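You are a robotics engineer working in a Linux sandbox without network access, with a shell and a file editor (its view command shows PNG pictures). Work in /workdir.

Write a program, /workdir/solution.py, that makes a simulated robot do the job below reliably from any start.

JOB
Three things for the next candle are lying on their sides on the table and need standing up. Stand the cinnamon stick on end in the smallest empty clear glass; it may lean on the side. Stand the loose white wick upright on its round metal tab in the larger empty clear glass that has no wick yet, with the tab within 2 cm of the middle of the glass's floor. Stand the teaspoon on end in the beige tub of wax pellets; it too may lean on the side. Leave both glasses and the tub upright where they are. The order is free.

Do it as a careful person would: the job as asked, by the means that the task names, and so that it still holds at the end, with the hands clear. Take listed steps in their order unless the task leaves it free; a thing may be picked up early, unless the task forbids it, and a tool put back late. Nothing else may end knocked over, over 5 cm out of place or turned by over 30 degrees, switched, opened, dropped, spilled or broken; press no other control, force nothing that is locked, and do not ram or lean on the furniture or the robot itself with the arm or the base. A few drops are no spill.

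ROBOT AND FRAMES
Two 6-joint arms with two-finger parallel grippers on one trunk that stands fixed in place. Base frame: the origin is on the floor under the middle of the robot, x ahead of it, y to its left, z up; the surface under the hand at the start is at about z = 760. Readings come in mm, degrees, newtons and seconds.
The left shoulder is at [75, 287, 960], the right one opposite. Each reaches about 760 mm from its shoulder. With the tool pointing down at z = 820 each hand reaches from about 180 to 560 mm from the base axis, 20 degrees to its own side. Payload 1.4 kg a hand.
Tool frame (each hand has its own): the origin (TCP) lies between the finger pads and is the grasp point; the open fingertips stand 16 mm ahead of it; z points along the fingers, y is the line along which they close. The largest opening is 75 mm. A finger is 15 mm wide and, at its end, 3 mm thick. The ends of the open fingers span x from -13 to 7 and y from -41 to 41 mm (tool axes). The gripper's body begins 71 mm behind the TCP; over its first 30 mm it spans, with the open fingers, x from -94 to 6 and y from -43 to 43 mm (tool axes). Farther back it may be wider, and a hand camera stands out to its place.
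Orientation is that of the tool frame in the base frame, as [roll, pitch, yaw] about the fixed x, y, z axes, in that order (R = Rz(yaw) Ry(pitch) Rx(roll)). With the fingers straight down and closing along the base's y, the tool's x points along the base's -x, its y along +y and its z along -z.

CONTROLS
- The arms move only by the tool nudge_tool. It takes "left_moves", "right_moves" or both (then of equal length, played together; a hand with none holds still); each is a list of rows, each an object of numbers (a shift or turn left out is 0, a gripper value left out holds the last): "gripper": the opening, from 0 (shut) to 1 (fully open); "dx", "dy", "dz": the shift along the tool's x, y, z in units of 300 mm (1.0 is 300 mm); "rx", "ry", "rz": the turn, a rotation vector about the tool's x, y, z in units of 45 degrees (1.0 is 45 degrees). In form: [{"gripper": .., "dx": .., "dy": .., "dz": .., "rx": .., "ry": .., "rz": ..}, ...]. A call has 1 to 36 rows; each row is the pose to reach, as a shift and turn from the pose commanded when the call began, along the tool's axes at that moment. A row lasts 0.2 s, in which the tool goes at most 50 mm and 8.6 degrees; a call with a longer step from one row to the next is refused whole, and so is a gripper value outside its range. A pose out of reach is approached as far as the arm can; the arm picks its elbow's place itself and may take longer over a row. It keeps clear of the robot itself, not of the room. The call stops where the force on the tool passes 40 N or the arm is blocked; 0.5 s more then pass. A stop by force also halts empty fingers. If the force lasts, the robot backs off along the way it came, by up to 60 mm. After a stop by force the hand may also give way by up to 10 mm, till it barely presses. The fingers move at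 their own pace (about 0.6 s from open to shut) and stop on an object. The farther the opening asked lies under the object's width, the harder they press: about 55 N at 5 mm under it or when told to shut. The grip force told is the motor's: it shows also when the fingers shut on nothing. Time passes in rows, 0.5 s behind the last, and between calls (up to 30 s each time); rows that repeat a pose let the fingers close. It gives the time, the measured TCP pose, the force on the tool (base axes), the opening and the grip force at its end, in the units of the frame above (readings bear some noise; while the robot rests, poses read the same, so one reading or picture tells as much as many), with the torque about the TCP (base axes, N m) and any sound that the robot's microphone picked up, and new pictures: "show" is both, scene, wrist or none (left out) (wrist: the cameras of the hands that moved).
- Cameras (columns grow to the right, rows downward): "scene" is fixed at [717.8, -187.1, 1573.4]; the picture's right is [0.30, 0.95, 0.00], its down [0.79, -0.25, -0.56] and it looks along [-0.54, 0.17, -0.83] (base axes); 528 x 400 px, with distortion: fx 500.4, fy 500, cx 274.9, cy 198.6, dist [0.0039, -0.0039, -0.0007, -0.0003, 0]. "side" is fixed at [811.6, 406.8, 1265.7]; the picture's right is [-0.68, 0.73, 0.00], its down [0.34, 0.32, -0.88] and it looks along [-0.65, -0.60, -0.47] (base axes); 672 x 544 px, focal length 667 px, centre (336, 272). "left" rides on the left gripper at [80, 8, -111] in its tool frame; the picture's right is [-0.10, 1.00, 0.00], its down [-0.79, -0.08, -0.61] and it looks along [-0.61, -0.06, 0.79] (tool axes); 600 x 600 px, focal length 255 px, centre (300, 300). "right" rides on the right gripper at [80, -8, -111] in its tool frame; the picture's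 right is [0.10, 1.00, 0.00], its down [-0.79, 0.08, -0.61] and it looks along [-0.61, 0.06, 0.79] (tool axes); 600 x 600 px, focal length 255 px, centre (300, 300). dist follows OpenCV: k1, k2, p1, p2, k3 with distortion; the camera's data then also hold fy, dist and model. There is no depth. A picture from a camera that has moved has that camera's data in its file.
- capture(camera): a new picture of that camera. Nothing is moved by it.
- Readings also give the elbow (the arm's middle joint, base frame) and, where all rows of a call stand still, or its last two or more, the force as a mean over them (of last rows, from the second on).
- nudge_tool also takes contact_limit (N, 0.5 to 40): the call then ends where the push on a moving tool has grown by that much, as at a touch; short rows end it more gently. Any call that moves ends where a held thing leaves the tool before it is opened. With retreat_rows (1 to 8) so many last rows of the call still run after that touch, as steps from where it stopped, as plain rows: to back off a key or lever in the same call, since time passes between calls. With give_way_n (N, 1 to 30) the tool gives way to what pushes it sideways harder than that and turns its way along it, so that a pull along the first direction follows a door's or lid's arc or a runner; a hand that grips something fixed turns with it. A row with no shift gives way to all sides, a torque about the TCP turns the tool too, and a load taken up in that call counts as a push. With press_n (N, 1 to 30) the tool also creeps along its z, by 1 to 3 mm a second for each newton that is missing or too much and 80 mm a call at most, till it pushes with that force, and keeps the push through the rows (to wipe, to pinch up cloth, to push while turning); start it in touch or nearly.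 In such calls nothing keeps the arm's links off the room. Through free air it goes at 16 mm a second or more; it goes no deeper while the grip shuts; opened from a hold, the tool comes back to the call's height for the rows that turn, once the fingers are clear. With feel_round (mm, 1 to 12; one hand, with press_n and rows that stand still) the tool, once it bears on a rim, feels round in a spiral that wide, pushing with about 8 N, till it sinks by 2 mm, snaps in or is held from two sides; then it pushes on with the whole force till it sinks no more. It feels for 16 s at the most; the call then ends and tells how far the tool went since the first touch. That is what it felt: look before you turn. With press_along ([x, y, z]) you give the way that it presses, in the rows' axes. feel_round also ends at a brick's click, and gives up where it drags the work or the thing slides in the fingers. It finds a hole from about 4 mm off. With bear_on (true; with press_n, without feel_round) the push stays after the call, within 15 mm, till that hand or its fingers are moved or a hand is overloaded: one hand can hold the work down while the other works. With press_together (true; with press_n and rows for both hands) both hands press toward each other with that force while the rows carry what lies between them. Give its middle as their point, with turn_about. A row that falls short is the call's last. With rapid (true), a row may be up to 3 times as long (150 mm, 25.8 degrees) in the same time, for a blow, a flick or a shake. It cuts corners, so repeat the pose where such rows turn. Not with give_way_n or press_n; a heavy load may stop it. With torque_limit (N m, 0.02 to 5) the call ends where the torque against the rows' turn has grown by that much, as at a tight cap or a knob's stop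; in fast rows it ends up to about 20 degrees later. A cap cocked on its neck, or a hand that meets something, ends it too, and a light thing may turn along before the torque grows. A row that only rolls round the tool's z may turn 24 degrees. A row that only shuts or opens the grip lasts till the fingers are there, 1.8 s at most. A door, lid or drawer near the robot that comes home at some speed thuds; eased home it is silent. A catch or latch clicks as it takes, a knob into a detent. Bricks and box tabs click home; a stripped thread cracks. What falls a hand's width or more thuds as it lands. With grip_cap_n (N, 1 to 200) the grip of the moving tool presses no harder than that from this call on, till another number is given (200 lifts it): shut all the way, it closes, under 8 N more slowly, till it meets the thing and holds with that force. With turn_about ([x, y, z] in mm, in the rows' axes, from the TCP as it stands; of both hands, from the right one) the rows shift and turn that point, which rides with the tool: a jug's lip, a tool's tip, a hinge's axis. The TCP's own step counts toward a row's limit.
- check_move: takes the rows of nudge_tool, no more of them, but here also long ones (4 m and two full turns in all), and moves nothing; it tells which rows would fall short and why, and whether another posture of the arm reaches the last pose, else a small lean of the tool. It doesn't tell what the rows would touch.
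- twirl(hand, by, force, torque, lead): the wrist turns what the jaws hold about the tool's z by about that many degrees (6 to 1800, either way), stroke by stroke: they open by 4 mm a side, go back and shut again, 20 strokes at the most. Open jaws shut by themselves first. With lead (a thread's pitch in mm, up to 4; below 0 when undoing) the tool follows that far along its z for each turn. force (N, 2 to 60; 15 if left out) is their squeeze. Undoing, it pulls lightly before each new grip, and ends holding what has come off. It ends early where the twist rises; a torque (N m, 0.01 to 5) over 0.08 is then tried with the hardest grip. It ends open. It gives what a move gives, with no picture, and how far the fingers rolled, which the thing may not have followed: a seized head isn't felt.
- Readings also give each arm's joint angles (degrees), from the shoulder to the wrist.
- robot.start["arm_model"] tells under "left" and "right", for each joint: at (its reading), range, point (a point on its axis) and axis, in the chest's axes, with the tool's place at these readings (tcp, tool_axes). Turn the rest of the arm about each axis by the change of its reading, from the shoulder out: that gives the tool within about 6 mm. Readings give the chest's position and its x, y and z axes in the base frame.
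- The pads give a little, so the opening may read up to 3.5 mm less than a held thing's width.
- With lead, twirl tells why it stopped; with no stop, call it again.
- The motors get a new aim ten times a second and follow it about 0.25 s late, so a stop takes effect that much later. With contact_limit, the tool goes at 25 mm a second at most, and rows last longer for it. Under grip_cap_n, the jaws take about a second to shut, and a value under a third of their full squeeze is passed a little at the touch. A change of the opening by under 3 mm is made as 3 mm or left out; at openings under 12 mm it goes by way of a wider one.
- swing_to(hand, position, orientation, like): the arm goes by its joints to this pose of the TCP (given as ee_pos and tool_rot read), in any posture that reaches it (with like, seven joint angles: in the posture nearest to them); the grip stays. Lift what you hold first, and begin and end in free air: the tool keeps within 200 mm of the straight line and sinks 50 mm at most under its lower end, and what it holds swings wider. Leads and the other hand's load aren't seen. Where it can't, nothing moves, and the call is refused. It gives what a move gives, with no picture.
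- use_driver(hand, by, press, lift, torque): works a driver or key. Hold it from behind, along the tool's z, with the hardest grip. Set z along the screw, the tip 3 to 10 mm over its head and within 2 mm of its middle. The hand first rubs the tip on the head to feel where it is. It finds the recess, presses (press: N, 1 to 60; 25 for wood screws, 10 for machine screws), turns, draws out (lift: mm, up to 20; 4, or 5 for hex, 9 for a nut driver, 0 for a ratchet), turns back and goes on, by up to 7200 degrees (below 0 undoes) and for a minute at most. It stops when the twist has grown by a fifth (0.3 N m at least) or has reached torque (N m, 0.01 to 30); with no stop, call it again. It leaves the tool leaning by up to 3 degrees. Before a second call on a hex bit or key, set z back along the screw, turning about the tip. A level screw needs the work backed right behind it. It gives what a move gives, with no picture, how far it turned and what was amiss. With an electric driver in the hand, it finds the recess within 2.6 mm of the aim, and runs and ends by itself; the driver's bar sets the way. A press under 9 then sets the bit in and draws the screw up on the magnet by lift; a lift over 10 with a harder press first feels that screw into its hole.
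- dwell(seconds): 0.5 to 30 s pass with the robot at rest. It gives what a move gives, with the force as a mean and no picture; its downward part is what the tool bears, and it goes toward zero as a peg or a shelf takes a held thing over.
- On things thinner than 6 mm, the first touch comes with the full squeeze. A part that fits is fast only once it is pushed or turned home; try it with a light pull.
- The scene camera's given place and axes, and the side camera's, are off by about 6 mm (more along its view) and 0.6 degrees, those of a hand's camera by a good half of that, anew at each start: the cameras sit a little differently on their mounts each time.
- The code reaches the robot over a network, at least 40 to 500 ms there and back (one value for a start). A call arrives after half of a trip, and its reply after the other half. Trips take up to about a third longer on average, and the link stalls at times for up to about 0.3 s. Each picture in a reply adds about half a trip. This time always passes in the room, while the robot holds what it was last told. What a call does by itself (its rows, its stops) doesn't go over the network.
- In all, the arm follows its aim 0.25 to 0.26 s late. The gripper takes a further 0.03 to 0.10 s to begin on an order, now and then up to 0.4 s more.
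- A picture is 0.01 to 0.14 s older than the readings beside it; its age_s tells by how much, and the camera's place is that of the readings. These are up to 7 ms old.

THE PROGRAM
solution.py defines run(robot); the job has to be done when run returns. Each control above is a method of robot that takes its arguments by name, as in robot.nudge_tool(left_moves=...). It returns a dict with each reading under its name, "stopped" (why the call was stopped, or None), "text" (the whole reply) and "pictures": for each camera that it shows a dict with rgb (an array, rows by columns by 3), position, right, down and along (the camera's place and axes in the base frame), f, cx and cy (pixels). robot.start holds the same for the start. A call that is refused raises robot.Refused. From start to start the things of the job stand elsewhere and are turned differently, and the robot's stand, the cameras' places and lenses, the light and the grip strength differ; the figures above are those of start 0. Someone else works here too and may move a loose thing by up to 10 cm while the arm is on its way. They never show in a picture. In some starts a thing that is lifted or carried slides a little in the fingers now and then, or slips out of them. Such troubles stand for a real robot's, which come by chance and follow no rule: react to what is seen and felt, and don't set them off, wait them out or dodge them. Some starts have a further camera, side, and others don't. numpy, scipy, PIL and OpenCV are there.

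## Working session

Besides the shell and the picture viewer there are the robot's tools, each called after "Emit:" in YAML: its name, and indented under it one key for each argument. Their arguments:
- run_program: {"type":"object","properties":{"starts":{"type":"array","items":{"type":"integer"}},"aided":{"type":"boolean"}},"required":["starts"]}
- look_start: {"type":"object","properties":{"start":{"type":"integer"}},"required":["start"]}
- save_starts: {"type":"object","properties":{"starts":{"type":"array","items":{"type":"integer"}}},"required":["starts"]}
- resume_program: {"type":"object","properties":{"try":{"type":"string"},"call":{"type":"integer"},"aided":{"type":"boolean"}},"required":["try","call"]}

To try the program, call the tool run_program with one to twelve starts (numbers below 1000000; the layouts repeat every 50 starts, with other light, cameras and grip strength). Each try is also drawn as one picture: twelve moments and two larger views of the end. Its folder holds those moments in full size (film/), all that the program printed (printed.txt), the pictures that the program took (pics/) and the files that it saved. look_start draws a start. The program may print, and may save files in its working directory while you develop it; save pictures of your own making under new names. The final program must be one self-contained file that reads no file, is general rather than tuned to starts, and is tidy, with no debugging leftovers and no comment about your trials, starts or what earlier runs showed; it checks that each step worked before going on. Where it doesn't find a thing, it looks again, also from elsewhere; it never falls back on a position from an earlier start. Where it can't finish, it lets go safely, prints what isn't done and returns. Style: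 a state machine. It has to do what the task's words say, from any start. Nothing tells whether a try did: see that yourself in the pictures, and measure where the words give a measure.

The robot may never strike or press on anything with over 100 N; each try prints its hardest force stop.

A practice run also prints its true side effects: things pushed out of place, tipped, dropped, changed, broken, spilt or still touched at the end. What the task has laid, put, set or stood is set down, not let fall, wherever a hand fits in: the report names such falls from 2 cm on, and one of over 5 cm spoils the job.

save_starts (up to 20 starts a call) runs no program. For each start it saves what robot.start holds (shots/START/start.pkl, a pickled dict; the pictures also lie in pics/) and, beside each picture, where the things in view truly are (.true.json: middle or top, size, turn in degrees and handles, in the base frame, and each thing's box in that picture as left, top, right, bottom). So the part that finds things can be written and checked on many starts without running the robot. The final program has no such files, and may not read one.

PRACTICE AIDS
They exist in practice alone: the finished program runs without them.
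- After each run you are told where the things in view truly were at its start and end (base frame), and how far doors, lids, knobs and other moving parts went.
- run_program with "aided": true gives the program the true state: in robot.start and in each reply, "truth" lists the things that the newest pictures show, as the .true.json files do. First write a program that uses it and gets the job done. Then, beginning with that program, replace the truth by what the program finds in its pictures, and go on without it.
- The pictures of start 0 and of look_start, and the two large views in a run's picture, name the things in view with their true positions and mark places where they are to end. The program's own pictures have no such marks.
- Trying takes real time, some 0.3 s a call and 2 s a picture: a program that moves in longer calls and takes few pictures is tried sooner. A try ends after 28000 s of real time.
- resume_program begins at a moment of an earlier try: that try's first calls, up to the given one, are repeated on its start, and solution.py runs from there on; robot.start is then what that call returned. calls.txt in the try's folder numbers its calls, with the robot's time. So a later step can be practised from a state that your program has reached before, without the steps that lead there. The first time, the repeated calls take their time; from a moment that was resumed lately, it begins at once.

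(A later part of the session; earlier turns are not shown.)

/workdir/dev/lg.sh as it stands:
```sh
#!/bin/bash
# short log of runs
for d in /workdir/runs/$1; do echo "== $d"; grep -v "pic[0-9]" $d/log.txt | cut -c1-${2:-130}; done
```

```bash
cd /workdir; cat src/50_motion.py src/55_clutter.py src/60_room.py src/70_plan.py
```

```text
# ---------------------------------------------------------------- moving

FULL_OPENING = 75.0


class Rig:
    """The robot's controls in terms of true poses."""

    def __init__(self, robot):
        self.robot = robot
        self.arms = [Arm(name, robot.start) for name in ("left", "right")]
        self.map = None

    def other(self, arm):
        return self.arms[arm is self.arms[0]]

    def send(self, arm, rows, **options):
        reply = self.robot.nudge_tool(**{arm.name + "_moves": rows}, **options)
        for each in self.arms:
            each.take_readings(reply)
        if reply["stopped"]:
            raise (Slip if "left the tool" in reply["stopped"] else Mishap)(f"the {arm.name} arm {reply['stopped']}")

    def follow(self, arm, readings):
        """Moves through poses given as readings."""
        for first in range(0, len(readings), 34):
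            steps = np.linalg.inv(arm.reading) @ np.array(readings[first:first + 34])
            values = np.hstack([steps[:, :3, 3] / 300, to_rotvec(steps[:, :3, :3]) / 45])
            rows = [dict(zip(("dx", "dy", "dz", "rx", "ry", "rz"), row)) for row in values.tolist()]
            self.send(arm, rows + rows[-1:])

    def swing(self, arm, joints, pace=1.0):
        """Goes to these joint readings with all joints turning evenly."""
        samples = arm.forward(np.linspace(arm.joints, joints, 9))
        steps = step_between(samples[:-1], samples[1:])
        rows = 8 * max(np.linalg.norm(steps[:, :3], axis=1).max() / 36, np.linalg.norm(steps[:, 3:], axis=1).max() / 6)
        self.follow(arm, arm.forward(np.linspace(arm.joints, joints, int(rows / pace) + 3)[1:]))

    def line(self, arm, pose, stride=10.0):
        """Goes straight to a true pose, by about stride mm a row."""
        step = step_between(arm.reading, arm.forward(arm.solve(pose)[0]))
        count = int(max(np.linalg.norm(step[:3]) / stride, np.linalg.norm(step[3:]) / 4)) + 1
        self.follow(arm, displaced(arm.reading, np.linspace(0 * step, step, count + 1)[1:]))

    def settle(self, arm, pose, tolerance=1.0):
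        """Takes out what the soft joints leave between the tool and a true pose."""
        for _ in range(5):
            miss = step_between(arm.true_pose(), pose)
            if np.linalg.norm(miss[:3]) < tolerance and np.linalg.norm(miss[3:]) < 0.5 * tolerance:
                return
            self.follow(arm, [displaced(arm.reading, 0.7 * miss / max(1, np.abs(miss[:3]).max() / 30, np.abs(miss[3:]).max() / 5))])

    def touch_down(self, arm, pose, overshoot, early=4.0):
        """Sinks in small steps till something bears the tool, as is expected near a pose; gives the height over that pose."""
        heights = [arm.true_pose()[2, 3] - pose[2, 3]]
        while heights[-1] > -overshoot:
            step = 0.3 * step_between(arm.true_pose(), pose)
            step[2] = -2.5
            self.follow(arm, [displaced(arm.reading, step)] * 2)
            heights.append(arm.true_pose()[2, 3] - pose[2, 3])
            lag = 2.5 * (len(heights) - 1) - (heights[0] - heights[-1])
            stalled = heights[0] - heights[-1] > 1.5 and max(heights[-4:]) - heights[-1] < 0.9
            if lag > 32 or stalled and heights[-1] < early:
                self.follow(arm, [shifted(arm.reading, 0.3 * lag * UP)])
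                break
        return heights[-1]

    def grip(self, arm, opening, force=25, rows=2):
        self.send(arm, [{"gripper": opening / FULL_OPENING}] * rows, grip_cap_n=force)

    def look(self, arm):
        view = View(self.robot.capture(camera=arm.name)["pictures"][arm.name], arm)
        if self.map is not None:
            self.map.locate(view)
        return view


def tool_pose(position, bearing=0.0, lean=0.0, roll=0.0):
    """A pose with the fingers down, leaning ahead toward the bearing and rolled about their length."""
    return make_pose(turn(2, bearing) @ turn(1, -lean) @ turn(0, roll) @ np.diag([-1.0, 1, -1]), position)

# ---------------------------------------------------------------- what else stands on the table

def cast_on_table(eye, points):
    return eye + (points - eye) * (eye[2] - TABLE_Z) / (eye[2] - points[..., 2:])


class Clutter:
    """Whatever hides the table's grain from the cameras, other than the known things."""

    AREA = Grid((170.0, 950.0), (-400.0, 480.0), 2.0)
    SPACE = Grid((170.0, 780.0), (-370.0, 430.0), 5.0)
    LEVELS = np.arange(TABLE_Z, TABLE_Z + 220, 5.0)

    def __init__(self, views, cylinders):
        sights = self.table_in_sight(views)
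        shown, clear = np.isfinite(sights).sum(axis=0), (sights > 0.75).sum(axis=0)
        bare = ndimage.binary_opening(clear > 0.3 * shown, iterations=4)
        table = cv2.fillConvexPoly(np.zeros(bare.shape, np.uint8), cv2.convexHull(cv2.findNonZero(bare.astype(np.uint8))), 1)
        ring = heading(np.arange(0, 360, 20.0))
        for view, sight in zip(views, sights):
            sight[table == 0] = np.nan
            for x, y, radius, top in cylinders:
                corners = np.vstack([[x, y, z] + (radius + 8) * ring for z in (TABLE_Z, top)])
                cells = self.AREA.index(cast_on_table(view.pose[:3, 3], corners))[:, ::-1]
                cv2.fillConvexPoly(sight, cv2.convexHull(cells.astype(np.int32)), np.nan)
        solid = np.zeros((len(self.LEVELS),) + self.SPACE.x.shape, bool)
        for level in range(3, 25):
            votes = []
            for view, sight in zip(views, sights):
                cells = self.AREA.index(cast_on_table(view.pose[:3, 3], self.SPACE.points(self.LEVELS[level])))
                votes.append(cv2.remap(sight, cells[..., ::-1].astype(np.float32), None, cv2.INTER_NEAREST, borderValue=np.nan))
            solid[level] = (np.array(votes) < 0.6).sum(axis=0) > 1 + 6 * (np.array(votes) > 0.8).sum(axis=0)
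        for x, y, radius, _ in cylinders:
            solid &= np.hypot(self.SPACE.x - x, self.SPACE.y - y) > radius + 8
        parts = ndimage.label(solid)[0]
        standing = [part for part, count in enumerate(np.bincount(parts[3].ravel())) if part and count > 25]
        self.solid = solid = np.isin(parts, standing)
        self.field = ndimage.distance_transform_edt(~solid, sampling=5.0) - 2.5 if standing else np.full(solid.shape, 200.0)
        self.bare = ndimage.binary_closing(bare, iterations=12) & (table > 0)

    def table_in_sight(self, views):
        """For each view and spot on the table, how well the view's detail agrees there with the other views'."""
        points, details, shown = self.AREA.points(TABLE_Z), [], []
        for view in views:
            flat = view.sample(view.cue(brightness), points)
            mask, flat = np.isfinite(flat).astype(np.float32), np.nan_to_num(flat)
            fine, coarse = (blurred(flat, sigma) / (blurred(mask, sigma) + 1e-4) for sigma in (0.6, 2.5))
            detail = mask * (fine - coarse)
            details.append(detail / (np.sqrt(blurred(detail**2, 2.5)) + 0.004) * view.nearness(points).astype(np.float32))
            shown.append((mask > 0) & (coarse < GLARE))
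        agreement = [blurred(own * rest, 3) / np.sqrt(blurred(own**2, 3) * blurred(rest**2, 3) + 1e-6)
                     for own, rest in zip(details, sum(details) - np.array(details))]
        return np.where(np.array(shown) & (np.sum(shown, axis=0) > 1), agreement, np.nan).astype(np.float32)

    def gaps(self, points):
        index = np.concatenate([(points[..., 2:] - TABLE_Z) / 5.0, self.SPACE.index(points)], axis=-1)
        return ndimage.map_coordinates(self.field, np.moveaxis(index, -1, 0), order=1, mode="nearest")

    def is_bare(self, points):
        return ndimage.map_coordinates(self.bare, np.moveaxis(self.AREA.index(points), -1, 0), order=0)

# ---------------------------------------------------------------- keeping clear

STAND_FRONT, STAND_TOP, WALL_Y, TRUNK_X = 175.0, 897.0, -390.0, 90.0
JOINT_MARGIN = 4.0
PARKED = np.array([0.0, 0, 0, 70, 0, 0])


def hand_balls(opening, side):
    """Balls (x, y, z, radius) in the tool frame that outline the fingers, the gripper and its camera."""
    balls = [(x, sign * y, z, 0) for x, y, z in finger_corners(opening) for sign in (-1, 1)]
    balls += [(x, y, z, 0) for x in (-94, -60, -25, 0) for y in (-47, 0, 47) for z in (-85, -105)]
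    balls += [(-44, 0, -130, 32), (-44, 0, -166, 50), (20, 0, -118, 10), (50, 0, -118, 10), (89, 8 * side, -122, 21)]
    return np.array(balls, float)


def arm_balls(arm, joints, opening, load=()):
    """The middles and radii of balls that cover an arm and its load, and which of them may touch the table."""
    balls = np.vstack([hand_balls(opening, arm.side), *load])
    places = arm.chain(joints + arm.errors[:6])[0]
    forearm = np.linspace([0, 1], [1, 0], 6) @ places[..., 2:4, :]
    middles = np.concatenate([transform(arm.true_pose(joints), balls[:, :3]), forearm], axis=-2)
    return middles, np.append(balls[:, 3], [50, 38, 38, 38, 38, 50]), np.append(balls[:, 2] > -45, [False] * 6)


class Room:
    """All that an arm has to keep clear of. A load is a set of balls in the tool frame."""

    def __init__(self, rig, things):
        self.rig, self.things, self.clutter = rig, things, None

    def gaps(self, points, *skip):
        """The distance from each point to the nearest thing on the table, other than those to skip."""
        solids = [thing for thing in self.things if thing.pose is not None and thing not in skip]
        solids += [self.clutter] if self.clutter else []
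        return np.min([solid.gaps(points) for solid in solids] + [np.full(points.shape[:-1], 500.0)], axis=0)

    @staticmethod
    def gaps_to(arm, points, joints):
        """The distance from each point to an arm in a posture."""
        middles, radii, _ = arm_balls(arm, joints, arm.width)
        thick = radii > 0
        thin = cKDTree(middles[~thick]).query(points)[0] - 10
        return np.minimum(thin, (np.linalg.norm(points[..., None, :] - middles[thick], axis=-1) - radii[thick]).min(axis=-1))

    def clearance(self, arm, joints, opening, load=(), skip=None, at_table=False, others=None):
        """How far the arm keeps from the things, the table, the robot's stand and the other arm, as it is or in other postures."""
        middles, radii, may_touch = arm_balls(arm, joints, opening, load)
        x, y, z = np.moveaxis(middles, -1, 0)
        gaps = [self.gaps(middles, skip), np.where(may_touch & at_table, np.inf, z - TABLE_Z), y - WALL_Y,
                np.hypot(np.maximum(x - STAND_FRONT, 0), np.maximum(z - STAND_TOP, 0))]
        other = self.rig.other(arm)
        gaps += [self.gaps_to(other, middles, posture) - 15 for posture in ([other.joints] if others is None else others)]
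        return np.minimum((np.min(gaps, axis=0) - radii).min(axis=-1), x[..., :-6].min(axis=-1) - TRUNK_X)

    def route(self, arm, start, goal, **bulk):
        """Postures through which the arm gets from the start to the goal with room to spare, or None."""
        def free(a, b, wanted):
            share = np.linspace(0, 1, 3 + int(np.abs(b - a).max() / 3))
            gaps = self.clearance(arm, a + share[:, None] * (b - a), **bulk)
            near_ends = np.minimum(gaps[0] + 2 * wanted * share, gaps[-1] + 2 * wanted * (1 - share)) - 3
            return np.all(gaps > np.minimum(near_ends, wanted))

        if free(start, goal, 22):
            return [goal]
        spread = np.linspace(0.1, 1, 300)[:, None] * [40, 50, 50, 60, 50, 60]
        vias = (start + goal) / 2 + spread * np.random.default_rng(0).normal(size=spread.shape)
        vias = np.vstack([np.clip(vias, JOINT_LOW + 2 * JOINT_MARGIN, JOINT_HIGH - 2 * JOINT_MARGIN), PARKED])
        vias = vias[self.clearance(arm, vias, **bulk) > 35]
        detours = np.linalg.norm(vias - start, axis=1) + np.linalg.norm(vias - goal, axis=1) + arm.forward(vias)[:, 2, 3] / 3
        for wanted in (22, 12):
            for via in vias[np.argsort(detours)]:
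                if free(start, via, wanted) and free(via, goal, wanted):
                    return [via, goal]
        return None

# ---------------------------------------------------------------- planning

LIFT = 110.0
SPARE_OPENING = 20.0
BACK_OFF = 45.0
LEAST_CLEARANCE = 6.0
BEARINGS = np.arange(0.0, 360, 10)


@dataclass
class Plan:
    """How a hand is to take a rod, and where it is to lay it if it cannot stand it up from that grip."""

    arm: Arm
    rod: Rod
    grip: np.ndarray
    lay_at: np.ndarray = None
    hold: np.ndarray = None
    bearing: float = 0.0
    aims: int = 0
    doubted: bool = False

    def opening(self):
        return self.rod.width + SPARE_OPENING

    def way_in(self, pose):
        """The tool's poses on the way to taking the rod at a pose: far, near and at the grasp."""
        tool = pose @ self.grip
        if np.any(np.abs(pose[..., 2, 0]) > 0.3):
            grasp = shifted(tool, 6 * tool[..., :3, 2])
            return shifted(backed_off(grasp), 60 * UP), backed_off(grasp), grasp
        tips = transform(tool, [(x, y * self.opening(), 16) for x in (-5, 4) for y in (-0.5, 0.5)])
        grasp = shifted(tool, (TABLE_Z + 1 - tips[..., 2:].min(axis=-2)) * UP)
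        return shifted(grasp, LIFT * UP), shifted(grasp, 45 * UP), grasp

    def hold_after(self, pose):
        """The rod's pose in the tool frame once it has been taken at a pose."""
        return np.linalg.inv(self.way_in(pose)[2]) @ pose

    def way_out(self, hold, bearing):
        """The tool's poses for standing the rod up: waiting beside the vessel, over it, at the release and backed off."""
        release = self.rod.upright(bearing) @ np.linalg.inv(hold)
        hover = shifted(release, (self.rod.vessel.top - self.rod.vessel.floor + 28) * UP)
        return backed_off(hover), hover, release, backed_off(release)


def grip_on(along, lean, roll=0.0, backward=0):
    """The tool's pose in a rod's frame: it pinches at x = along, with the fingers leaning toward the foot."""
    rotation = turn(0, roll) @ turn(2, 180.0 * backward) @ np.diag([1.0, -1, -1]) @ turn(1, lean)
    return make_pose(rotation, np.multiply.outer(along, [1, 0, 0]) - rotation @ PINCH_POINT)


def backed_off(tool):
    return shifted(tool, -BACK_OFF * tool[..., :3, 2])


class Planner:
    """Chooses arms, grips and viewpoints. Merits are positive where a choice is possible at all."""

    def __init__(self, room):
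        self.room, self.arms = room, room.rig.arms
        self.dice, self.variety = np.random.default_rng(0), 0.0

    def whim(self, count=None):
        """Chance that is mixed into the choices after a mishap, so that what failed is not simply repeated."""
        return self.variety * self.dice.normal(size=count)

    def merit(self, arm, poses, opening, **options):
        """How comfortably the arm reaches all of a series of tool poses, for each such series."""
        joints, margin = arm.solve(np.stack(poses, axis=-3))
        merit = np.minimum(margin.min(axis=-1) - JOINT_MARGIN, 12.0)
        reached = merit > 0
        if reached.any():
            parts = np.array_split(joints[reached], 1 + reached.sum() // 100)
            gaps = np.vstack([self.room.clearance(arm, part, opening, others=[PARKED], **options) for part in parts])
            gap = gaps.min(axis=-1) - LEAST_CLEARANCE
            merit[reached] = np.minimum(merit[reached], 0.8 * gap) + 0.1 * np.clip(gap, 0, 25)
        return merit

    def grasp_merit(self, plan, poses):
        return self.merit(plan.arm, plan.way_in(poses), plan.opening(), skip=plan.rod, at_table=True)

    def release(self, plan, hold, near):
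        """The best bearing at which to stand the rod up when it is held so, and its merit; near is a posture."""
        poses = plan.way_out(hold, BEARINGS)
        merit = self.merit(plan.arm, poses, plan.opening() + 5, skip=plan.rod)
        effort = np.abs(plan.arm.inverse(poses[0])[0] - near).sum(axis=1) / 40
        side_on = np.abs(poses[0][:, :2, 1] @ unit(plan.rod.vessel.pose[:2, 3] - self.room.rig.other(plan.arm).base[:2]))
        best = np.argmax(np.where(merit > 0, merit - effort + 6 * side_on + self.whim(len(merit)), -1e3))
        return BEARINGS[best], merit[best]

    def standing_grips(self, rod):
        """Plans that take the rod near its top, each with a liking for its lean."""
        for arm, lean in product(self.arms, (10, 15, 20, 25, 30)):
            yield Plan(arm, rod, grip_on(rod.pinch, lean)), -abs(lean - 20) / 4

    def direct(self, rod):
        """The best plan that stands the rod up in one go, or None."""
        options, poses = [], np.array(rod.equivalents())
        for plan, liking in self.standing_grips(rod):
            merits = self.grasp_merit(plan, poses)
            if merits.max() > 0:
                pose = poses[merits.argmax()]
                lifted = plan.arm.solve(shifted(plan.way_in(pose)[2], LIFT * UP))[0]
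                plan.bearing, merit = self.release(plan, plan.hold_after(pose), lifted)
                if merit > 0:
                    options.append((min(merit, merits.max()) + 0.2 * merits.max() + liking + self.whim(), plan, pose, lifted))
        for _, plan, pose, lifted in sorted(options, key=lambda option: -option[0])[:4]:
            hold = plan.hold_after(pose)
            waiting = plan.arm.solve(plan.way_out(hold, plan.bearing)[0])[0]
            if self.room.route(plan.arm, lifted, waiting, opening=rod.width, load=rod.balls(hold), skip=rod, others=[PARKED]):
                rod.pose = pose
                return plan
        return None

    def free_places(self, rod):
        """Lying poses for the rod on bare table, clear of the other things, and how far off each is; nearest first."""
        x, y, yaw = np.meshgrid(np.arange(230.0, 520, 25), np.arange(-280.0, 340, 25), np.arange(0.0, 360, 15))
        places = rod.resting(x.ravel(), y.ravel(), yaw.ravel())
        around = transform(places, [[x, y, 0] for x in np.linspace(-0.5, 0.5, 5) * (rod.length + 50) for y in (-35, 35)])
        places = places[self.room.clutter.is_bare(around).all(axis=1)]
        places = places[(self.room.gaps(transform(places, rod.spine), rod) - rod.radii).min(axis=1) > 25]
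        steps = step_between(rod.pose, places)
        effort = np.linalg.norm(steps[:, :3], axis=1) / 25 + np.linalg.norm(steps[:, 3:], axis=1) / 30
        nearest = np.argsort(effort)[:1500]
        return places[nearest], effort[nearest]

    def handy_places(self, rod):
        """Free places from which the rod can be stood up in one go, and what each is worth."""
        places, effort = self.free_places(rod)
        worth = np.full(len(places), -np.inf)
        for plan, liking in self.standing_grips(rod):
            release_merit = self.release(plan, plan.hold_after(rod.resting(0.0, 0.0, 0.0)), PARKED)[1]
            if release_merit > 0 and liking > -2:
                merit = self.grasp_merit(plan, places)
                worth = np.maximum(worth, np.where(merit > 5, np.minimum(merit, release_merit + 5) + liking - effort, -np.inf))
        best = np.argsort(-worth)[:min(400, np.isfinite(worth).sum())]
        return places[best], worth[best]

    def indirect(self, rod):
        """A plan that only lays the rod where it can be stood up in one go, or None."""
        places, worth = self.handy_places(rod)
        along, lean, roll, backward = (values.ravel() for values in np.meshgrid(
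            (-0.35, -0.25, -0.15, -0.05, 0.05), np.arange(-30.0, 30, 6), (-18.0, 0, 18), (0, 1)))
        grips = grip_on(along * rod.length, lean, roll, backward)
        liking = -15 * np.abs(along + 0.15) - np.abs(lean) / 10 - np.abs(roll) / 3
        best = -np.inf, None
        for arm in self.arms:
            merits = self.grasp_merit(Plan(arm, rod, grips), rod.pose)
            possible = np.flatnonzero(merits > 0)
            for k in possible[np.argsort(-(merits + liking)[possible])][::1 + len(possible) // 12]:
                plan = Plan(arm, rod, grips[k])
                merit = np.minimum(merits[k], self.grasp_merit(plan, places))
                total = np.where(merit > 0, merit + worth + liking[k], -np.inf)
                if total.max(initial=-np.inf) > best[0]:
                    plan.lay_at = places[total.argmax()]
                    best = total.max(), plan
        return best[1]

    def place_to_put_back(self, plan):
        """A free place at which the hand can lay the rod as it now holds it, or None."""
        plan.grip = np.linalg.inv(plan.hold)
        places, effort = self.free_places(plan.rod)
        merit = self.grasp_merit(plan, places)
        return places[np.argmax(np.where(merit > 0, merit - effort, -np.inf))] if np.any(merit > 0) else None

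    def viewpoint(self, arm, rod, across, others=None):
        """A route to where the arm's camera sees into a rod's vessel, best at right angles to a direction; or None."""
        target = np.append(rod.vessel.pose[:2, 3], rod.vessel.top + 10)
        azimuth, elevation, distance, offset = (values.ravel() for values in np.meshgrid(
            np.arange(0.0, 360, 12), (30.0, 42, 56), (210.0, 260, 330, 420), (-35.0, -22, 22, 35)))
        sight = (turn(2, azimuth) @ turn(1, elevation))[:, :, 0]
        eyes = target - distance[:, None] * sight
        poses = tool_pose(eyes, azimuth + offset, 72 - elevation)
        joints, margin = arm.solve(shifted(poses, -poses[:, :3, :3] @ arm.mount[:3, 3]))
        worth = -distance / 70 - elevation / 30 - np.abs(joints - arm.joints).max(axis=1) / 150
        worth += 4 * np.abs(np.cross(unit(across * [1, 1, 0]), heading(azimuth))[:, 2])
        other, rays = self.room.rig.other(arm), np.linspace(target - 70 * sight, eyes, 12, axis=1)
        others = others or [other.joints]
        hidden = np.min([self.room.gaps(rays, rod, rod.vessel)] + [self.room.gaps_to(other, rays, each) for each in others], axis=(0, 2))
        worth += np.minimum(hidden, 30) / 8 + self.whim(len(worth)) / 2
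        usable = np.flatnonzero(margin > JOINT_MARGIN)
        usable = usable[self.room.clearance(arm, joints[usable], arm.width, others=others) > 40]
        for index in usable[np.argsort(-worth[usable])][:6]:
            route = self.room.route(arm, arm.joints, joints[index], opening=arm.width)
            if route:
                return route
        return None
```

```bash
cd /workdir; cat src/80_job.py; cat dev/lib.py dev/ed.py dev/rv.py
```

```text
# ---------------------------------------------------------------- the job

# Where the left hand looks from: position, bearing, lean and roll. The right hand mirrors them.
SURVEY = (((270, 270, 995), 0, -2, 0), ((330, 90, 985), -20, 8, 10), ((290, 60, 982), -100, 14, -10),
          ((470, 40, 990), -50, 28, 0), ((540, 200, 995), -100, 9, 15), ((430, 220, 985), 70, 11, -10),
          ((380, 170, 985), 10, 38, 0), ((440, 150, 980), -10, 11, -18))
CLEAR_Z = 965.0
MOST_SURVEYS, MOST_TRIES, MOST_AIMS, MOST_MISHAPS = 8, 12, 5, 10


class Job:
    """The state machine. Each state does one step, checks it and returns the next state."""

    def __init__(self, robot):
        self.rig = Rig(robot)
        spoon = make_spoon()
        self.rods = [make_stick(), make_wick(lookalike=spoon), spoon]
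        self.vessels = [rod.vessel for rod in self.rods]
        self.room = Room(self.rig, self.rods + self.vessels)
        self.planner = Planner(self.room)
        self.plan = self.before = None
        self.first_views = {}
        self.surveys = self.vain_surveys = self.mishaps = 0

    def run(self):
        state = self.survey
        while state is not None and (self.mishaps < MOST_MISHAPS + 3 or self.holding()):
            try:
                state = state()
            except (Mishap, self.rig.robot.Refused) as mishap:
                print(f"Trouble: {mishap}")
                self.mishaps += 1
                self.planner.variety = min(self.mishaps - 1, 2)
                if isinstance(mishap, Slip) and self.holding():
                    self.lose_hold()
                state = self.let_go if self.holding() and self.plan.doubted else self.recover
        for rod in self.rods:
            print(f"{'Done' if rod.stands else 'NOT DONE'}: standing the {rod.name} in the {rod.vessel.name}.")

    # Steps that several states share.

    def holding(self):
        return self.plan is not None and self.plan.hold is not None

    def travel(self, arm, joints):
        bulk = {"opening": arm.width}
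        if self.holding() and arm is self.plan.arm:
            bulk.update(load=self.plan.rod.balls(self.plan.hold), skip=self.plan.rod)
        if np.abs(joints - arm.joints).max() > 3:
            route = self.room.route(arm, arm.joints, joints, **bulk)
            if route is None:
                raise Mishap(f"the {arm.name} arm has no clear way")
            for posture in route:
                self.rig.swing(arm, posture)

    def lose_hold(self):
        """Notes that the rod is out of the hand; till it is seen again, the hands keep clear of where it may stand."""
        rod = self.plan.rod
        self.plan.hold, rod.pose, rod.seen = None, rod.upright(0.0), False

    def load_height(self):
        """How high the lowest part of the held rod is over the table."""
        return transform(self.plan.arm.true_pose() @ self.plan.hold, self.plan.rod.spine)[:, 2].min() - TABLE_Z

    def scan(self, swerve):
        """Pictures of the whole table from both hands, under the places that they were taken from."""
        views = {}
        for arm in self.rig.arms:
            self.rig.grip(arm, 0, force=10)
            self.travel(arm, PARKED)
        for arm in self.rig.arms:
            for (x, y, z), bearing, lean, roll in SURVEY:
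                place = (x, arm.side * y, z), arm.side * (bearing + swerve), lean, arm.side * roll
                joints, margin = arm.inverse(tool_pose(*place))
                if margin > JOINT_MARGIN and self.room.clearance(arm, joints, arm.width) > 25:
                    self.travel(arm, joints)
                    views[place] = self.rig.look(arm)
            self.travel(arm, PARKED)
        return views

    def view_into(self, arm, rod, across, others=None):
        """Takes the arm's camera to where it sees into a rod's vessel; gives the picture, or None if there is no such place."""
        route = self.planner.viewpoint(arm, rod, across, others)
        for posture in route or ():
            self.rig.swing(arm, posture)
        return self.rig.look(arm) if route else None

    def watch(self):
        """A picture from the hand that watches the vessel, with what has changed since it took its place."""
        return self.rig.look(self.before.arm).compare_with(self.before)

    def aim_holds(self):
        """Sees where the vessel stands and how the rod now sits in the fingers; False if either has changed much."""
        plan, rod = self.plan, self.plan.rod
        aim = plan.way_out(plan.hold, plan.bearing)[2]
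        views, tool = [self.watch()], plan.arm.true_pose()
        rod.vessel.track(views)
        likeness, rod.pose = rod.find_in_hand(views, tool, plan.hold)
        if likeness < GLIMPSE:
            raise Mishap(f"the {rod.name} is not seen in the hand")
        plan.hold = np.linalg.inv(tool) @ rod.pose
        return not differs(aim, plan.way_out(plan.hold, plan.bearing)[2], 12, 7)

    # The states.

    def survey(self):
        """Looks over the whole table, each time from other places, and finds the things."""
        if self.surveys >= MOST_SURVEYS or self.mishaps >= MOST_MISHAPS:
            return self.finish
        pictures = self.scan(swerve=(0, 20, 0, -20)[self.vain_surveys % 4])
        views = list(pictures.values())
        self.surveys += 1
        self.vain_surveys += 1
        self.rig.map = self.rig.map or TableMap(views, self.rig.arms)
        for vessel in self.vessels:
            vessel.accept(*vessel.find(views, WORK_AREA))
        compared = [view.compare_with(self.first_views[place]) for place, view in pictures.items() if place in self.first_views]
        for rod in reversed(self.rods):
            if rod.tries and compared and not (rod.stands and rod.leans):
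                rod.look_for_in([other.vessel for other in self.rods if other.vessel.seen and (other is rod or not other.stands)],
                                compared)
                if rod.seen:
                    continue
            if not rod.stands:
                rod.accept(*rod.find(views, WORK_AREA))
        self.room.clutter = Clutter(views, [part for thing in self.room.things if thing.seen for part in thing.cylinders()])
        for place, view in pictures.items():
            view.cues.clear()
            if not any(rod.tries for rod in self.rods):
                self.first_views[place] = view
        return self.choose if self.surveys > 2 or all(vessel.seen for vessel in self.vessels) else self.survey

    def choose(self):
        """Plans for the next rod that is not in place."""
        waiting = [rod for rod in self.rods if not rod.stands and rod.tries < MOST_TRIES]
        for rod in sorted(waiting, key=lambda each: each.tries // 4):
            if rod.seen and rod.vessel.seen:
                plan = self.planner.direct(rod) or self.planner.indirect(rod)
                if plan:
                    self.plan = plan
                    return self.approach
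        return self.survey if waiting else self.finish

    def approach(self):
        """Brings the hand over the rod, looking on the way whether the rod is still where it was."""
        plan, rod, arm = self.plan, self.plan.rod, self.plan.arm
        planned = rod.pose
        rod.tries += 1
        self.vain_surveys = 0
        self.travel(self.rig.other(arm), PARKED)
        self.rig.grip(arm, plan.opening())
        self.travel(arm, arm.solve(plan.way_in(rod.pose)[0])[0])
        for stage in (0, 1):
            self.rig.line(arm, plan.way_in(rod.pose)[stage])
            if not rod.track([self.rig.look(arm)]):
                raise Mishap(f"the {rod.name} is not where it was")
            if differs(planned, rod.pose, 8, 8):
                self.rig.line(arm, plan.way_in(planned)[0])
                return self.choose
        return self.grasp

    def grasp(self):
        """Pinches the rod, lifts it and makes sure that it came along."""
        plan, rod, arm = self.plan, self.plan.rod, self.plan.arm
        grasp = plan.way_in(rod.pose)[2]
        ready = shifted(grasp, 8 * rod.lies() * UP)
        self.rig.line(arm, ready)
        self.rig.settle(arm, ready)
        if rod.lies() and self.rig.touch_down(arm, grasp, overshoot=4) > 5:
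            raise Mishap("the fingers did not get down to the table")
        self.rig.grip(arm, 0, rows=5)
        plan.hold = plan.hold_after(rod.pose)
        lifted = shifted(grasp, (LIFT if plan.lay_at is None else 45) * UP)
        self.rig.line(arm, lifted)
        self.rig.settle(arm, lifted, tolerance=6)
        tool = arm.true_pose()
        rod.pose = tool @ plan.hold
        if arm.width < rod.width / 3 and rod.find_in_hand([self.rig.look(arm)], tool, plan.hold)[0] < rod.convincing:
            raise Mishap(f"the {rod.name} did not come along")
        return self.carry if plan.lay_at is None else self.lay

    def lay(self):
        """Lays the held rod down at its planned place and looks that it is there."""
        plan, rod, arm = self.plan, self.plan.rod, self.plan.arm
        far, near, down = plan.way_in(plan.lay_at)
        self.travel(self.rig.other(arm), PARKED)
        self.travel(arm, arm.solve(near)[0])
        self.rig.line(arm, shifted(down, 10 * UP))
        self.rig.settle(arm, shifted(down, 10 * UP), tolerance=2)
        self.rig.touch_down(arm, down, overshoot=0, early=8)
        plan.hold, rod.pose = None, plan.lay_at
        self.rig.grip(arm, plan.opening(), rows=4)
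        self.rig.line(arm, far)
        return self.choose if rod.track([self.rig.look(arm)]) and not plan.doubted else self.survey

    def carry(self):
        """Turns the rod upright on the way to its vessel, and brings the other hand's camera to watch from the side."""
        plan, rod, arm = self.plan, self.plan.rod, self.plan.arm
        plan.aims += 1
        plan.bearing, merit = self.planner.release(plan, plan.hold, arm.joints)
        if merit <= 0 or plan.aims > MOST_AIMS:
            return self.put_back
        poses = plan.way_out(plan.hold, plan.bearing)
        postures = list(arm.solve(np.array(poses))[0])
        self.travel(self.rig.other(arm), PARKED)
        self.travel(arm, postures[0])
        rod.pose = arm.true_pose() @ plan.hold
        self.before = self.view_into(self.rig.other(arm), rod, poses[0][:3, 2], postures)
        if self.before is None:
            raise Mishap(f"the {rod.vessel.name} cannot be watched")
        return self.align

    def align(self):
        """Brings the rod's foot right over the vessel's middle."""
        plan, arm = self.plan, self.plan.arm
        hover = plan.way_out(plan.hold, plan.bearing)[1]
        self.rig.line(arm, hover)
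        self.rig.settle(arm, hover, tolerance=2)
        if not self.aim_holds():
            return self.carry
        self.rig.settle(arm, plan.way_out(plan.hold, plan.bearing)[1])
        return self.lower

    def lower(self):
        """Lowers the rod into the vessel, looks once more, and sets its foot on the floor."""
        plan, rod, arm, vessel = self.plan, self.plan.rod, self.plan.arm, self.plan.rod.vessel
        _, hover, release, _ = plan.way_out(plan.hold, plan.bearing)
        for height in (vessel.top - vessel.floor - 5, vessel.filling + 14):
            self.rig.line(arm, shifted(release, height * UP), stride=6)
            self.rig.settle(arm, shifted(release, height * UP), tolerance=2)
        if not self.aim_holds():
            self.rig.line(arm, hover)
            return self.carry
        release = plan.way_out(plan.hold, plan.bearing)[2]
        self.rig.settle(arm, shifted(release, height * UP))
        self.rig.line(arm, shifted(release, 6 * UP), stride=4)
        if self.rig.touch_down(arm, release, overshoot=2) > 12 + vessel.filling / 2:
            raise Mishap(f"the {rod.name} did not get down in the {vessel.name}")
        return self.release

    def release(self):
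        """Lets go, waits for the rod to come to rest and draws the hand away."""
        plan, rod, arm = self.plan, self.plan.rod, self.plan.arm
        waiting = plan.way_out(plan.hold, plan.bearing)[0]
        rod.pose, plan.hold = arm.true_pose() @ plan.hold, None
        self.rig.grip(arm, plan.opening() + 5, rows=8)
        self.rig.line(arm, backed_off(arm.true_pose()), stride=6)
        self.rig.line(arm, waiting)
        return self.inspect

    def inspect(self):
        """Looks whether the rod stands as it should, and from a second side if it has to be upright."""
        rod, views = self.plan.rod, [self.watch()]
        for arm in () if rod.leans else (self.plan.arm, self.before.arm):
            view = self.view_into(arm, rod, rod.vessel.pose[:3, 3] - self.before.pose[:3, 3])
            if view:
                views.append(view)
                break
        rod.look_for_in([rod.vessel], views)
        return self.choose if rod.stands else self.survey

    def put_back(self):
        """Finds a place to lay a rod that cannot be stood up as it is held."""
        self.plan.lay_at = self.planner.place_to_put_back(self.plan)
        if self.plan.lay_at is None:
            raise Mishap(f"there is no place to lay the {self.plan.rod.name}")
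        return self.lay

    def let_go(self):
        """As the last resort, sets the held rod down on whatever is below it."""
        plan, arm = self.plan, self.plan.arm
        tool = arm.true_pose()
        try:
            self.rig.touch_down(arm, shifted(tool, -self.load_height() * UP), overshoot=0, early=np.inf)
        finally:
            self.lose_hold()
            self.rig.grip(arm, plan.opening(), rows=8)
        self.rig.line(arm, tool)
        return self.survey

    def recover(self):
        """After a mishap: lifts the working hand clear, lays down what it may still hold, and looks anew."""
        if self.plan is None:
            return self.survey
        plan, tool = self.plan, self.plan.arm.true_pose()
        plan.doubted = True
        rise = LIFT - self.load_height() if self.holding() else min(LIFT, CLEAR_Z - tool[2, 3])
        if rise > 5:
            self.rig.line(plan.arm, shifted(tool, rise * UP))
        if not self.holding():
            return self.survey
        plan.rod.pose = plan.arm.true_pose() @ plan.hold
        return self.put_back

    def finish(self):
        """Takes both hands clear."""
        for arm in self.rig.arms:
            self.travel(arm, PARKED)
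        return None


def run(robot):
    Job(robot).run()
import glob,pickle,time,sys
for _f in sorted(glob.glob('/workdir/src/[1-9]*.py')): exec(compile(open(_f).read(),_f,'exec'))
np.set_printoptions(precision=2,suppress=True,linewidth=170)
def sub(path,old,new):
    path='/workdir/'+path;s=open(path).read();assert s.count(old)==1,(path,old,s.count(old));open(path,'w').write(s.replace(old,new))
def between(path,a,b,new):
    """replace from the start of a up to (not including) b; b=None: to the end"""
    path='/workdir/'+path;s=open(path).read();assert s.count(a)==1,(a,s.count(a));i=s.index(a);j=len(s) if b is None else s.index(b,i+1);open(path,'w').write(s[:i]+new+s[j:])
"""replay recorded views of a harness run"""
import sys;sys.path.insert(0,'/workdir/dev')
from lib import *
import lib,__main__
NAMES={'wick':'tabbed wick','cinnamon stick':'cinnamon stick','teaspoon':'teaspoon','tub':'wax pellet tub','small glass':'votive glass','larger glass':'spare jar'}
MAKE={'wick':make_wick,'cinnamon stick':make_stick,'teaspoon':make_spoon}
class Run:
    def __init__(s,name):
        s.dir=glob.glob(f'/workdir/runs/{name}')[0];d=pickle.load(open(s.dir+'/dev.pkl','rb'));s.recs={r['k']:r for r in d['views']};s.GI=d['GI'];s.arms={a.name:a for a in d['arms']}
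        s.files=[f for f in sorted(glob.glob(s.dir+'/pics/*.png'),key=lambda f:int(f.split('/')[-1].split('_')[0])) if not f.split('/')[-1].startswith('000')];s.cache={}
    def view(s,k):
        if k not in s.cache:
            r=s.recs[k];v=View.__new__(View);v.rgb=np.ascontiguousarray(cv2.imread(s.files[k-1])[...,::-1]);assert r['arm'] in s.files[k-1]
            v.focal,v.middle,v.arm,v.joints,v.width,v.pose,v.cues=r['focal'],r['middle'],s.arms[r['arm']],r['joints'],r['width'],r['pose'],{};s.cache[k]=v
        return s.cache[k]
    def truth(s,k,name):
        t=s.recs[k]['truth'].get(NAMES[name]);return t and transform(s.GI,t['centre'])
def crop(v,centre,half=70,zoom=4,marks=()):
    c=v.project(np.array(centre,float));M=np.array([[zoom,0,zoom*(half-c[0])],[0,zoom,zoom*(half-c[1])]])
    im=cv2.warpAffine(v.rgb[...,::-1],M,(2*half*zoom,2*half*zoom),flags=cv2.INTER_CUBIC)
    for pts,col in marks:
        for p in v.project(np.atleast_2d(pts)): cv2.circle(im,tuple((M@[*p,1]).round().astype(int).tolist()),1,col,-1)
    return im
def mont(ims,cols,path='/tmp/m.png'):
    ims=list(ims)
    while len(ims)%cols: ims.append(ims[0]*0)
    cv2.imwrite(path,np.vstack([np.hstack(ims[i:i+cols]) for i in range(0,len(ims),cols)]))
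def pairs(R):
    """(k, k_before) of the watcher's pictures"""
    out=[];before=None
    for k,r in R.recs.items():
        if r['state']=='carry': before=k
        elif r['state'] in('align','lower','release','inspect') and r['arm']!=r['carrier'] and before and np.abs(r['joints']-R.recs[before]['joints']).max()<2: out.append((k,before))
    return out
def surveys(R):
    out=[];last=None
    for k,r in R.recs.items():
        if r['state']=='survey':
            if last!='survey' or (r['arm']=='left' and R.recs[k-1]['arm']=='right'): out.append([])
            out[-1].append(k)
        last=r['state']
    return out
def truth_of(R,ks,name):
    for k in ks:
        t=R.recs[k]['truth'].get(NAMES[name])
        if t: return transform(R.GI,t['centre']),t
    return None,None
```

```bash
cd /workdir; for s in 28 36; do bash dev/lg.sh 013_start$s 150 | awk '/approach teaspoon/{p=1} p' | grep -v "small gl\|larger g\|   tub \|   wick\|cinnamon" | head -70; done
```

```text
326s c184 r11m approach teaspoon right lean 0 bearing 0.0 lay [255.0 95.0]
   teaspoon 0.84 [249.4 88.3 767.0] err[-1.8 0.4 0.0] tilt 90.0 yaw 176 | true 0 176.0 [760.0, 774.0]
   teaspoon 0.87 [248.9 87.9 767.0] err[-2.2 0.0 0.0] tilt 90.0 yaw 176 | true 0 176.0 [760.0, 774.0]
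351s c192 r12m grasp 
   touch -0.5 [8.0 5.4 3.6 1.4 -0.1 -0.2 -0.3 -0.5 -0.3] miss [-0.1 -0.2]
   in hand [-36.5 -0.2 10.6] hold [-38.0 0.0 10.0] w 7.3 t 367.5 z 792.0 tilt 4
369s c205 r12m lay 
   touch -0.1 [8.2 7.7 6.4 2.8 2.2 1.1 -0.1] miss [-0.1 0.5]
   teaspoon 0.85 [254.2 94.8 767.0] err[0.1 1.9 0.0] tilt 90.0 yaw 91 | true 0 89.0 [760.0, 774.0]
390s c218 r13m choose 
390s c218 r13m approach teaspoon left lean 15 bearing 290.0
   teaspoon 0.86 [255.0 93.0 767.0] err[0.8 0.2 0.0] tilt 90.0 yaw 89 | true 0 89.0 [760.0, 774.0]
   teaspoon 0.90 [255.4 92.4 767.0] err[1.2 -0.5 0.0] tilt 90.0 yaw 89 | true 0 89.0 [760.0, 774.0]
406s c225 r13m grasp 
   touch 0.1 [8.3 6.3 3.4 0.9 0.6 0.5 0.1 0.3] miss [1.3 0.1]
   in hand [30.5 3.0 71.2] hold [46.0 0.0 23.4] w 0.0 t 420.8 z 767.0 tilt 18
   MISHAP the left arm stopped in row 7 (left hand): the held thing left the tool; the commanded pose is now the measured one
421s c235 r13m recover 
424s c236 r13m survey 
   inside 0.35 n16 err[132.6 -16.5 59.9] tilt 44.0 yaw -36 | true 18 88.0 [756.0, 779.0]
   teaspoon 0.35 REJ [387.8 78.4 826.9] err[132.6 -16.5 59.9] tilt 44.0 yaw -36 | true 18 88.0 [756.0, 779.0]
   teaspoon 0.83 [255.2 94.8 767.0] err[0.0 -0.1 0.0] tilt 90.0 yaw 88 | true 18 88.0 [756.0, 779.0]
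   inside 0.65 n16 err[1.0 -1.1 2.3] tilt 0.5 yaw -114 | true 0 35.0 [767.0, 887.0]
   inside 0.31 n16 err[-125.9 302.3 37.1] tilt 3.3 yaw -97 | true 0 35.0 [767.0, 887.0]
498s c273 r16m choose 
498s c273 r16m approach teaspoon left lean 15 bearing 290.0
   teaspoon 0.88 [255.2 94.6 767.0] err[-0.0 -0.3 0.0] tilt 90.0 yaw 89 | true 18 88.0 [756.0, 779.0]
   teaspoon 0.91 [255.5 94.2 767.0] err[0.3 -0.6 0.0] tilt 90.0 yaw 88 | true 18 88.0 [756.0, 779.0]
529s c279 r16m grasp 
   touch -0.1 [6.4 6.3 5.5 3.3 0.6 0.2 0.1 -0.1 0.2] miss [1.1 -1.6]
   in hand [46.4 1.1 24.2] hold [46.0 0.0 23.4] w 7.8 t 551.8 z 865.0 tilt 19
553s c296 r17m carry 
   text: heard: thud
   !!SLID [86.9 -17.9 232.9] hold [46.0 0.0 23.4] w 0.1 t 557.1 z 768.0 tilt 176
   MISHAP the left arm stopped in row 14 (left hand): the held thing left the tool; the commanded pose is now the measured one
557s c297 r17m recover 
557s c297 r17m survey 
   inside 0.35 n16 err[86.1 160.2 44.5] tilt 45.6 yaw -63 | true 176 89.0 [757.0, 779.0]
   teaspoon 0.35 REJ [439.0 115.8 812.5] err[86.1 160.2 44.5] tilt 45.6 yaw -63 | true 176 89.0 [757.0, 779.0]
   teaspoon 0.48 [353.0 -47.3 767.0] err[0.1 -2.9 -1.0] tilt 90.0 yaw 91 | true 176 89.0 [757.0, 779.0]
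   inside 0.72 n16 err[0.8 -1.1 2.4] tilt 0.6 yaw -44 | true 0 35.0 [767.0, 887.0]
   inside 0.36 n16 err[-93.3 272.5 -7.5] tilt 36.6 yaw -17 | true 0 35.0 [767.0, 887.0]
628s c334 r19m choose 
628s c334 r19m approach teaspoon right lean 0 bearing 0.0 lay [305.0 -55.0]
   teaspoon 0.67 [351.5 -44.2 767.0] err[-1.4 0.2 -1.0] tilt 90.0 yaw 92 | true 176 89.0 [757.0, 779.0]
   teaspoon 0.64 [351.4 -53.6 767.0] err[-1.5 -9.3 -1.0] tilt 90.0 yaw 89 | true 176 89.0 [757.0, 779.0]
660s c340 r20m grasp 
   touch 0.5 [7.7 7.9 7.6 5.4 3.5 0.9 0.7 0.5 0.5 0.7] miss [0.2 -0.4]
   in hand [-31.5 -0.3 11.5] hold [-24.0 0.4 14.3] w 6.7 t 683.0 z 804.0 tilt 174
684s c358 r20m lay 
   touch -2.0 [9.6 7.5 5.6 2.8 0.2 -2.0] miss [-0.7 -0.1]
   teaspoon 0.66 [301.8 -57.3 767.0] err[0.9 -9.1 -1.0] tilt 90.0 yaw 103 | true 176 100.0 [757.0, 779.0]
699s c369 r21m choose 
699s c369 r21m approach teaspoon right lean 20 bearing 60.0
   teaspoon 0.58 [300.7 -51.7 767.0] err[-0.2 -3.5 -1.0] tilt 90.0 yaw 104 | true 176 100.0 [757.0, 779.0]
   teaspoon 0.66 [301.0 -52.9 767.0] err[0.1 -4.7 -1.0] tilt 90.0 yaw 104 | true 176 100.0 [757.0, 779.0]
712s c375 r21m grasp 
   touch 0.4 [7.6 7.1 5.4 3.5 0.7 0.3 0.2 0.4 0.6] miss [0.3 0.6]
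   in hand [48.4 0.6 30.0] hold [44.8 0.0 27.8] w 8.2 t 735.2 z 863.0 tilt 174
736s c392 r22m carry 
   text: heard: thud
   !!SLID [218.2 -53.8 55.7] hold [44.8 0.0 27.8] w 0.0 t 743.0 z 767.0 tilt 13
   MISHAP the right arm stopped in row 7 (right hand): the held thing left the tool; the commanded pose is now the measured one
743s c394 r22m recover 
743s c394 r22m survey 
   inside 0.34 n16 err[92.2 159.5 64.4] tilt 25.2 yaw -47 | true 13 50.0 [757.0, 778.0]
   teaspoon 0.34 REJ [386.1 115.3 831.4] err[92.2 159.5 64.4] tilt 25.2 yaw -47 | true 13 50.0 [757.0, 778.0]
   teaspoon 0.65 [295.0 -44.1 767.0] err[1.1 0.2 0.0] tilt 90.0 yaw 53 | true 13 50.0 [757.0, 778.0]
   inside 0.68 n16 err[1.1 -1.3 2.4] tilt 0.6 yaw -64 | true 0 35.0 [767.0, 887.0]
   inside 0.38 n16 err[-107.1 291.3 -3.8] tilt 30.8 yaw -16 | true 0 35.0 [767.0, 887.0]
409s c234 r13m approach teaspoon left lean 12 bearing 0.0 lay [280.0 220.0]
   teaspoon 0.89 [274.3 236.6 767.0] err[0.2 -0.3 0.0] tilt 90.0 yaw 158 | true 0 158.0 [760.0, 774.0]
   teaspoon 0.91 [274.7 236.5 767.0] err[0.6 -0.4 0.0] tilt 90.0 yaw 158 | true 0 158.0 [760.0, 774.0]
430s c241 r13m grasp 
   touch -1.9 [7.6 5.2 2.7 -0.1 -1.6 -1.7 -1.8 -1.9 -1.8] miss [0.1 -0.1]
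   in hand [-8.4 0.8 8.1] hold [-9.3 0.0 9.0] w 5.1 t 446.9 z 801.0 tilt 2
   !!SLID [-39.7 -3.3 45.3] hold [-9.3 0.0 9.0] w 0.0 t 448.2 z 767.0 tilt 1
   MISHAP the left arm stopped in row 2 (left hand): the held thing left the tool; the commanded pose is now the measured one
448s c253 r14m recover 
451s c254 r14m survey 
   inside 0.37 n16 err[107.3 -75.5 60.6] tilt 43.3 yaw 6 | true 0 156.0 [760.0, 774.0]
   teaspoon 0.37 REJ [400.4 149.4 827.6] err[107.3 -75.5 60.6] tilt 43.3 yaw 6 | true 0 156.0 [760.0, 774.0]
   teaspoon 0.78 [292.9 225.2 767.0] err[-0.2 0.3 0.0] tilt 90.0 yaw 155 | true 0 156.0 [760.0, 774.0]
   inside 0.79 n16 err[1.3 -0.6 2.9] tilt 0.8 yaw -106 | true 0 -75.0 [767.0, 887.0]
   inside 0.31 n16 err[-31.3 365.2 -2.7] tilt 35.2 yaw -1 | true 0 -75.0 [767.0, 887.0]
527s c291 r16m choose 
527s c291 r16m approach teaspoon left lean -18 bearing 0.0 lay [305.0 220.0]
   teaspoon 0.80 [292.2 224.3 767.0] err[-0.9 -0.6 0.0] tilt 90.0 yaw 154 | true 0 156.0 [760.0, 774.0]
   teaspoon 0.80 [289.4 225.2 767.0] err[-3.8 0.3 0.0] tilt 90.0 yaw 154 | true 0 156.0 [760.0, 774.0]
563s c297 r16m grasp 
   touch -0.9 [7.9 3.8 2.0 0.2 -0.9 -0.9 -0.9 -0.9 -0.9] miss [0.6 -0.3]
   !!MOVED teaspoon [291.0, 222.0, 767.0] -> [290.0, 219.0, 767.0] 156.0 153.0 between 576.5 579.4
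   in hand [27.8 -1.4 1.3] hold [30.0 -0.0 1.2] w 6.7 t 581.2 z 800.0 tilt 2
582s c310 r17m lay 
   touch -1.0 [9.8 8.3 5.4 3.3 0.2 -1.0] miss [1.0 -0.8]
   teaspoon 0.75 [305.6 216.4 767.0] err[1.5 -0.5 0.0] tilt 90.0 yaw 75 | true 0 74.0 [760.0, 774.0]
600s c321 r17m choose 
600s c321 r17m approach teaspoon left lean 20 bearing 290.0
   teaspoon 0.87 [304.3 217.3 767.0] err[0.2 0.4 0.0] tilt 90.0 yaw 76 | true 0 74.0 [760.0, 774.0]
   teaspoon 0.90 [304.9 216.2 767.0] err[0.8 -0.7 0.0] tilt 90.0 yaw 75 | true 0 74.0 [760.0, 774.0]
609s c327 r18m grasp 
   touch -1.0 [6.5 6.6 5.7 5.2 1.9 -0.1 -0.7 -0.9 -1.0 -0.8] miss [2.5 -1.7]
   in hand [-26.6 9.8 99.8] hold [44.8 0.0 27.8] w 0.0 t 633.7 z 767.0 tilt 18
   MISHAP the left arm stopped in row 12 (left hand): the held thing left the tool; the commanded pose is now the measured one
634s c344 r18m recover 
637s c345 r18m survey 
   inside 0.43 n16 err[88.1 -25.9 68.5] tilt 33.3 yaw 30 | true 18 71.0 [756.0, 779.0]
   teaspoon 0.43 REJ [390.2 151.0 835.5] err[88.1 -25.9 68.5] tilt 33.3 yaw 30 | true 18 71.0 [756.0, 779.0]
   teaspoon 0.79 [302.4 177.1 767.0] err[0.3 0.2 0.0] tilt 90.0 yaw 71 | true 18 71.0 [756.0, 779.0]
   inside 0.81 n16 err[1.7 -0.6 1.6] tilt 0.3 yaw 74 | true 0 -75.0 [767.0, 887.0]
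   inside 0.37 n16 err[-17.4 365.7 -14.8] tilt 40.4 yaw -1 | true 0 -75.0 [767.0, 887.0]
711s c382 r20m choose 
711s c382 r20m approach teaspoon left lean 20 bearing 280.0
   teaspoon 0.88 [302.5 176.9 767.0] err[0.4 0.0 0.0] tilt 90.0 yaw 72 | true 18 71.0 [756.0, 779.0]
   teaspoon 0.91 [302.9 177.5 767.0] err[0.8 0.6 0.0] tilt 90.0 yaw 72 | true 18 71.0 [756.0, 779.0]
737s c388 r21m grasp 
   touch -1.2 [8.2 6.6 5.3 3.1 -0.5 -0.9 -1.0 -1.2 -1.0] miss [0.6 0.2]
   in hand [20.6 -8.2 71.4] hold [44.8 0.0 27.8] w 0.0 t 759.4 z 767.0 tilt 13
   MISHAP the left arm stopped in row 7 (left hand): the held thing left the tool; the commanded pose is now the measured one
759s c403 r21m recover 
762s c404 r22m survey 
   inside 0.40 n16 err[110.8 -33.8 55.2] tilt 34.3 yaw -3 | true 13 73.0 [757.0, 778.0]
   teaspoon 0.40 REJ [400.9 143.1 822.2] err[110.8 -33.8 55.2] tilt 34.3 yaw -3 | true 13 73.0 [757.0, 778.0]
   teaspoon 0.75 [290.6 177.6 767.0] err[0.5 0.7 0.0] tilt 90.0 yaw 75 | true 13 73.0 [757.0, 778.0]
   inside 0.82 n16 err[1.7 -0.8 2.3] tilt 0.7 yaw -13 | true 0 -75.0 [767.0, 887.0]
   inside 0.36 n16 err[-16.4 343.9 -14.0] tilt 42.3 yaw -17 | true 0 -75.0 [767.0, 887.0]
837s c441 r24m choose 
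837s c441 r24m approach teaspoon left lean 15 bearing 320.0
   teaspoon 0.85 [290.4 176.6 767.0] err[0.3 -0.3 0.0] tilt 90.0 yaw 75 | true 13 73.0 [757.0, 778.0]
   teaspoon 0.86 [290.4 176.1 767.0] err[0.3 -0.8 0.0] tilt 90.0 yaw 75 | true 13 73.0 [757.0, 778.0]
868s c447 r24m grasp 
   touch -1.3 [7.8 7.7 5.3 3.0 1.3 -0.5 -1.0 -1.2 -1.3 -1.1] miss [2.0 -2.2]
   in hand [15.2 -62.1 81.0] hold [46.0 -0.0 23.4] w 0.0 t 892.0 z 768.0 tilt 176
   MISHAP the left arm stopped in row 9 (left hand): the held thing left the tool; the commanded pose is now the measured one
892s c464 r25m recover 
895s c465 r25m survey 
895s c465 r25m finish 
cpu 165 MB 924
```

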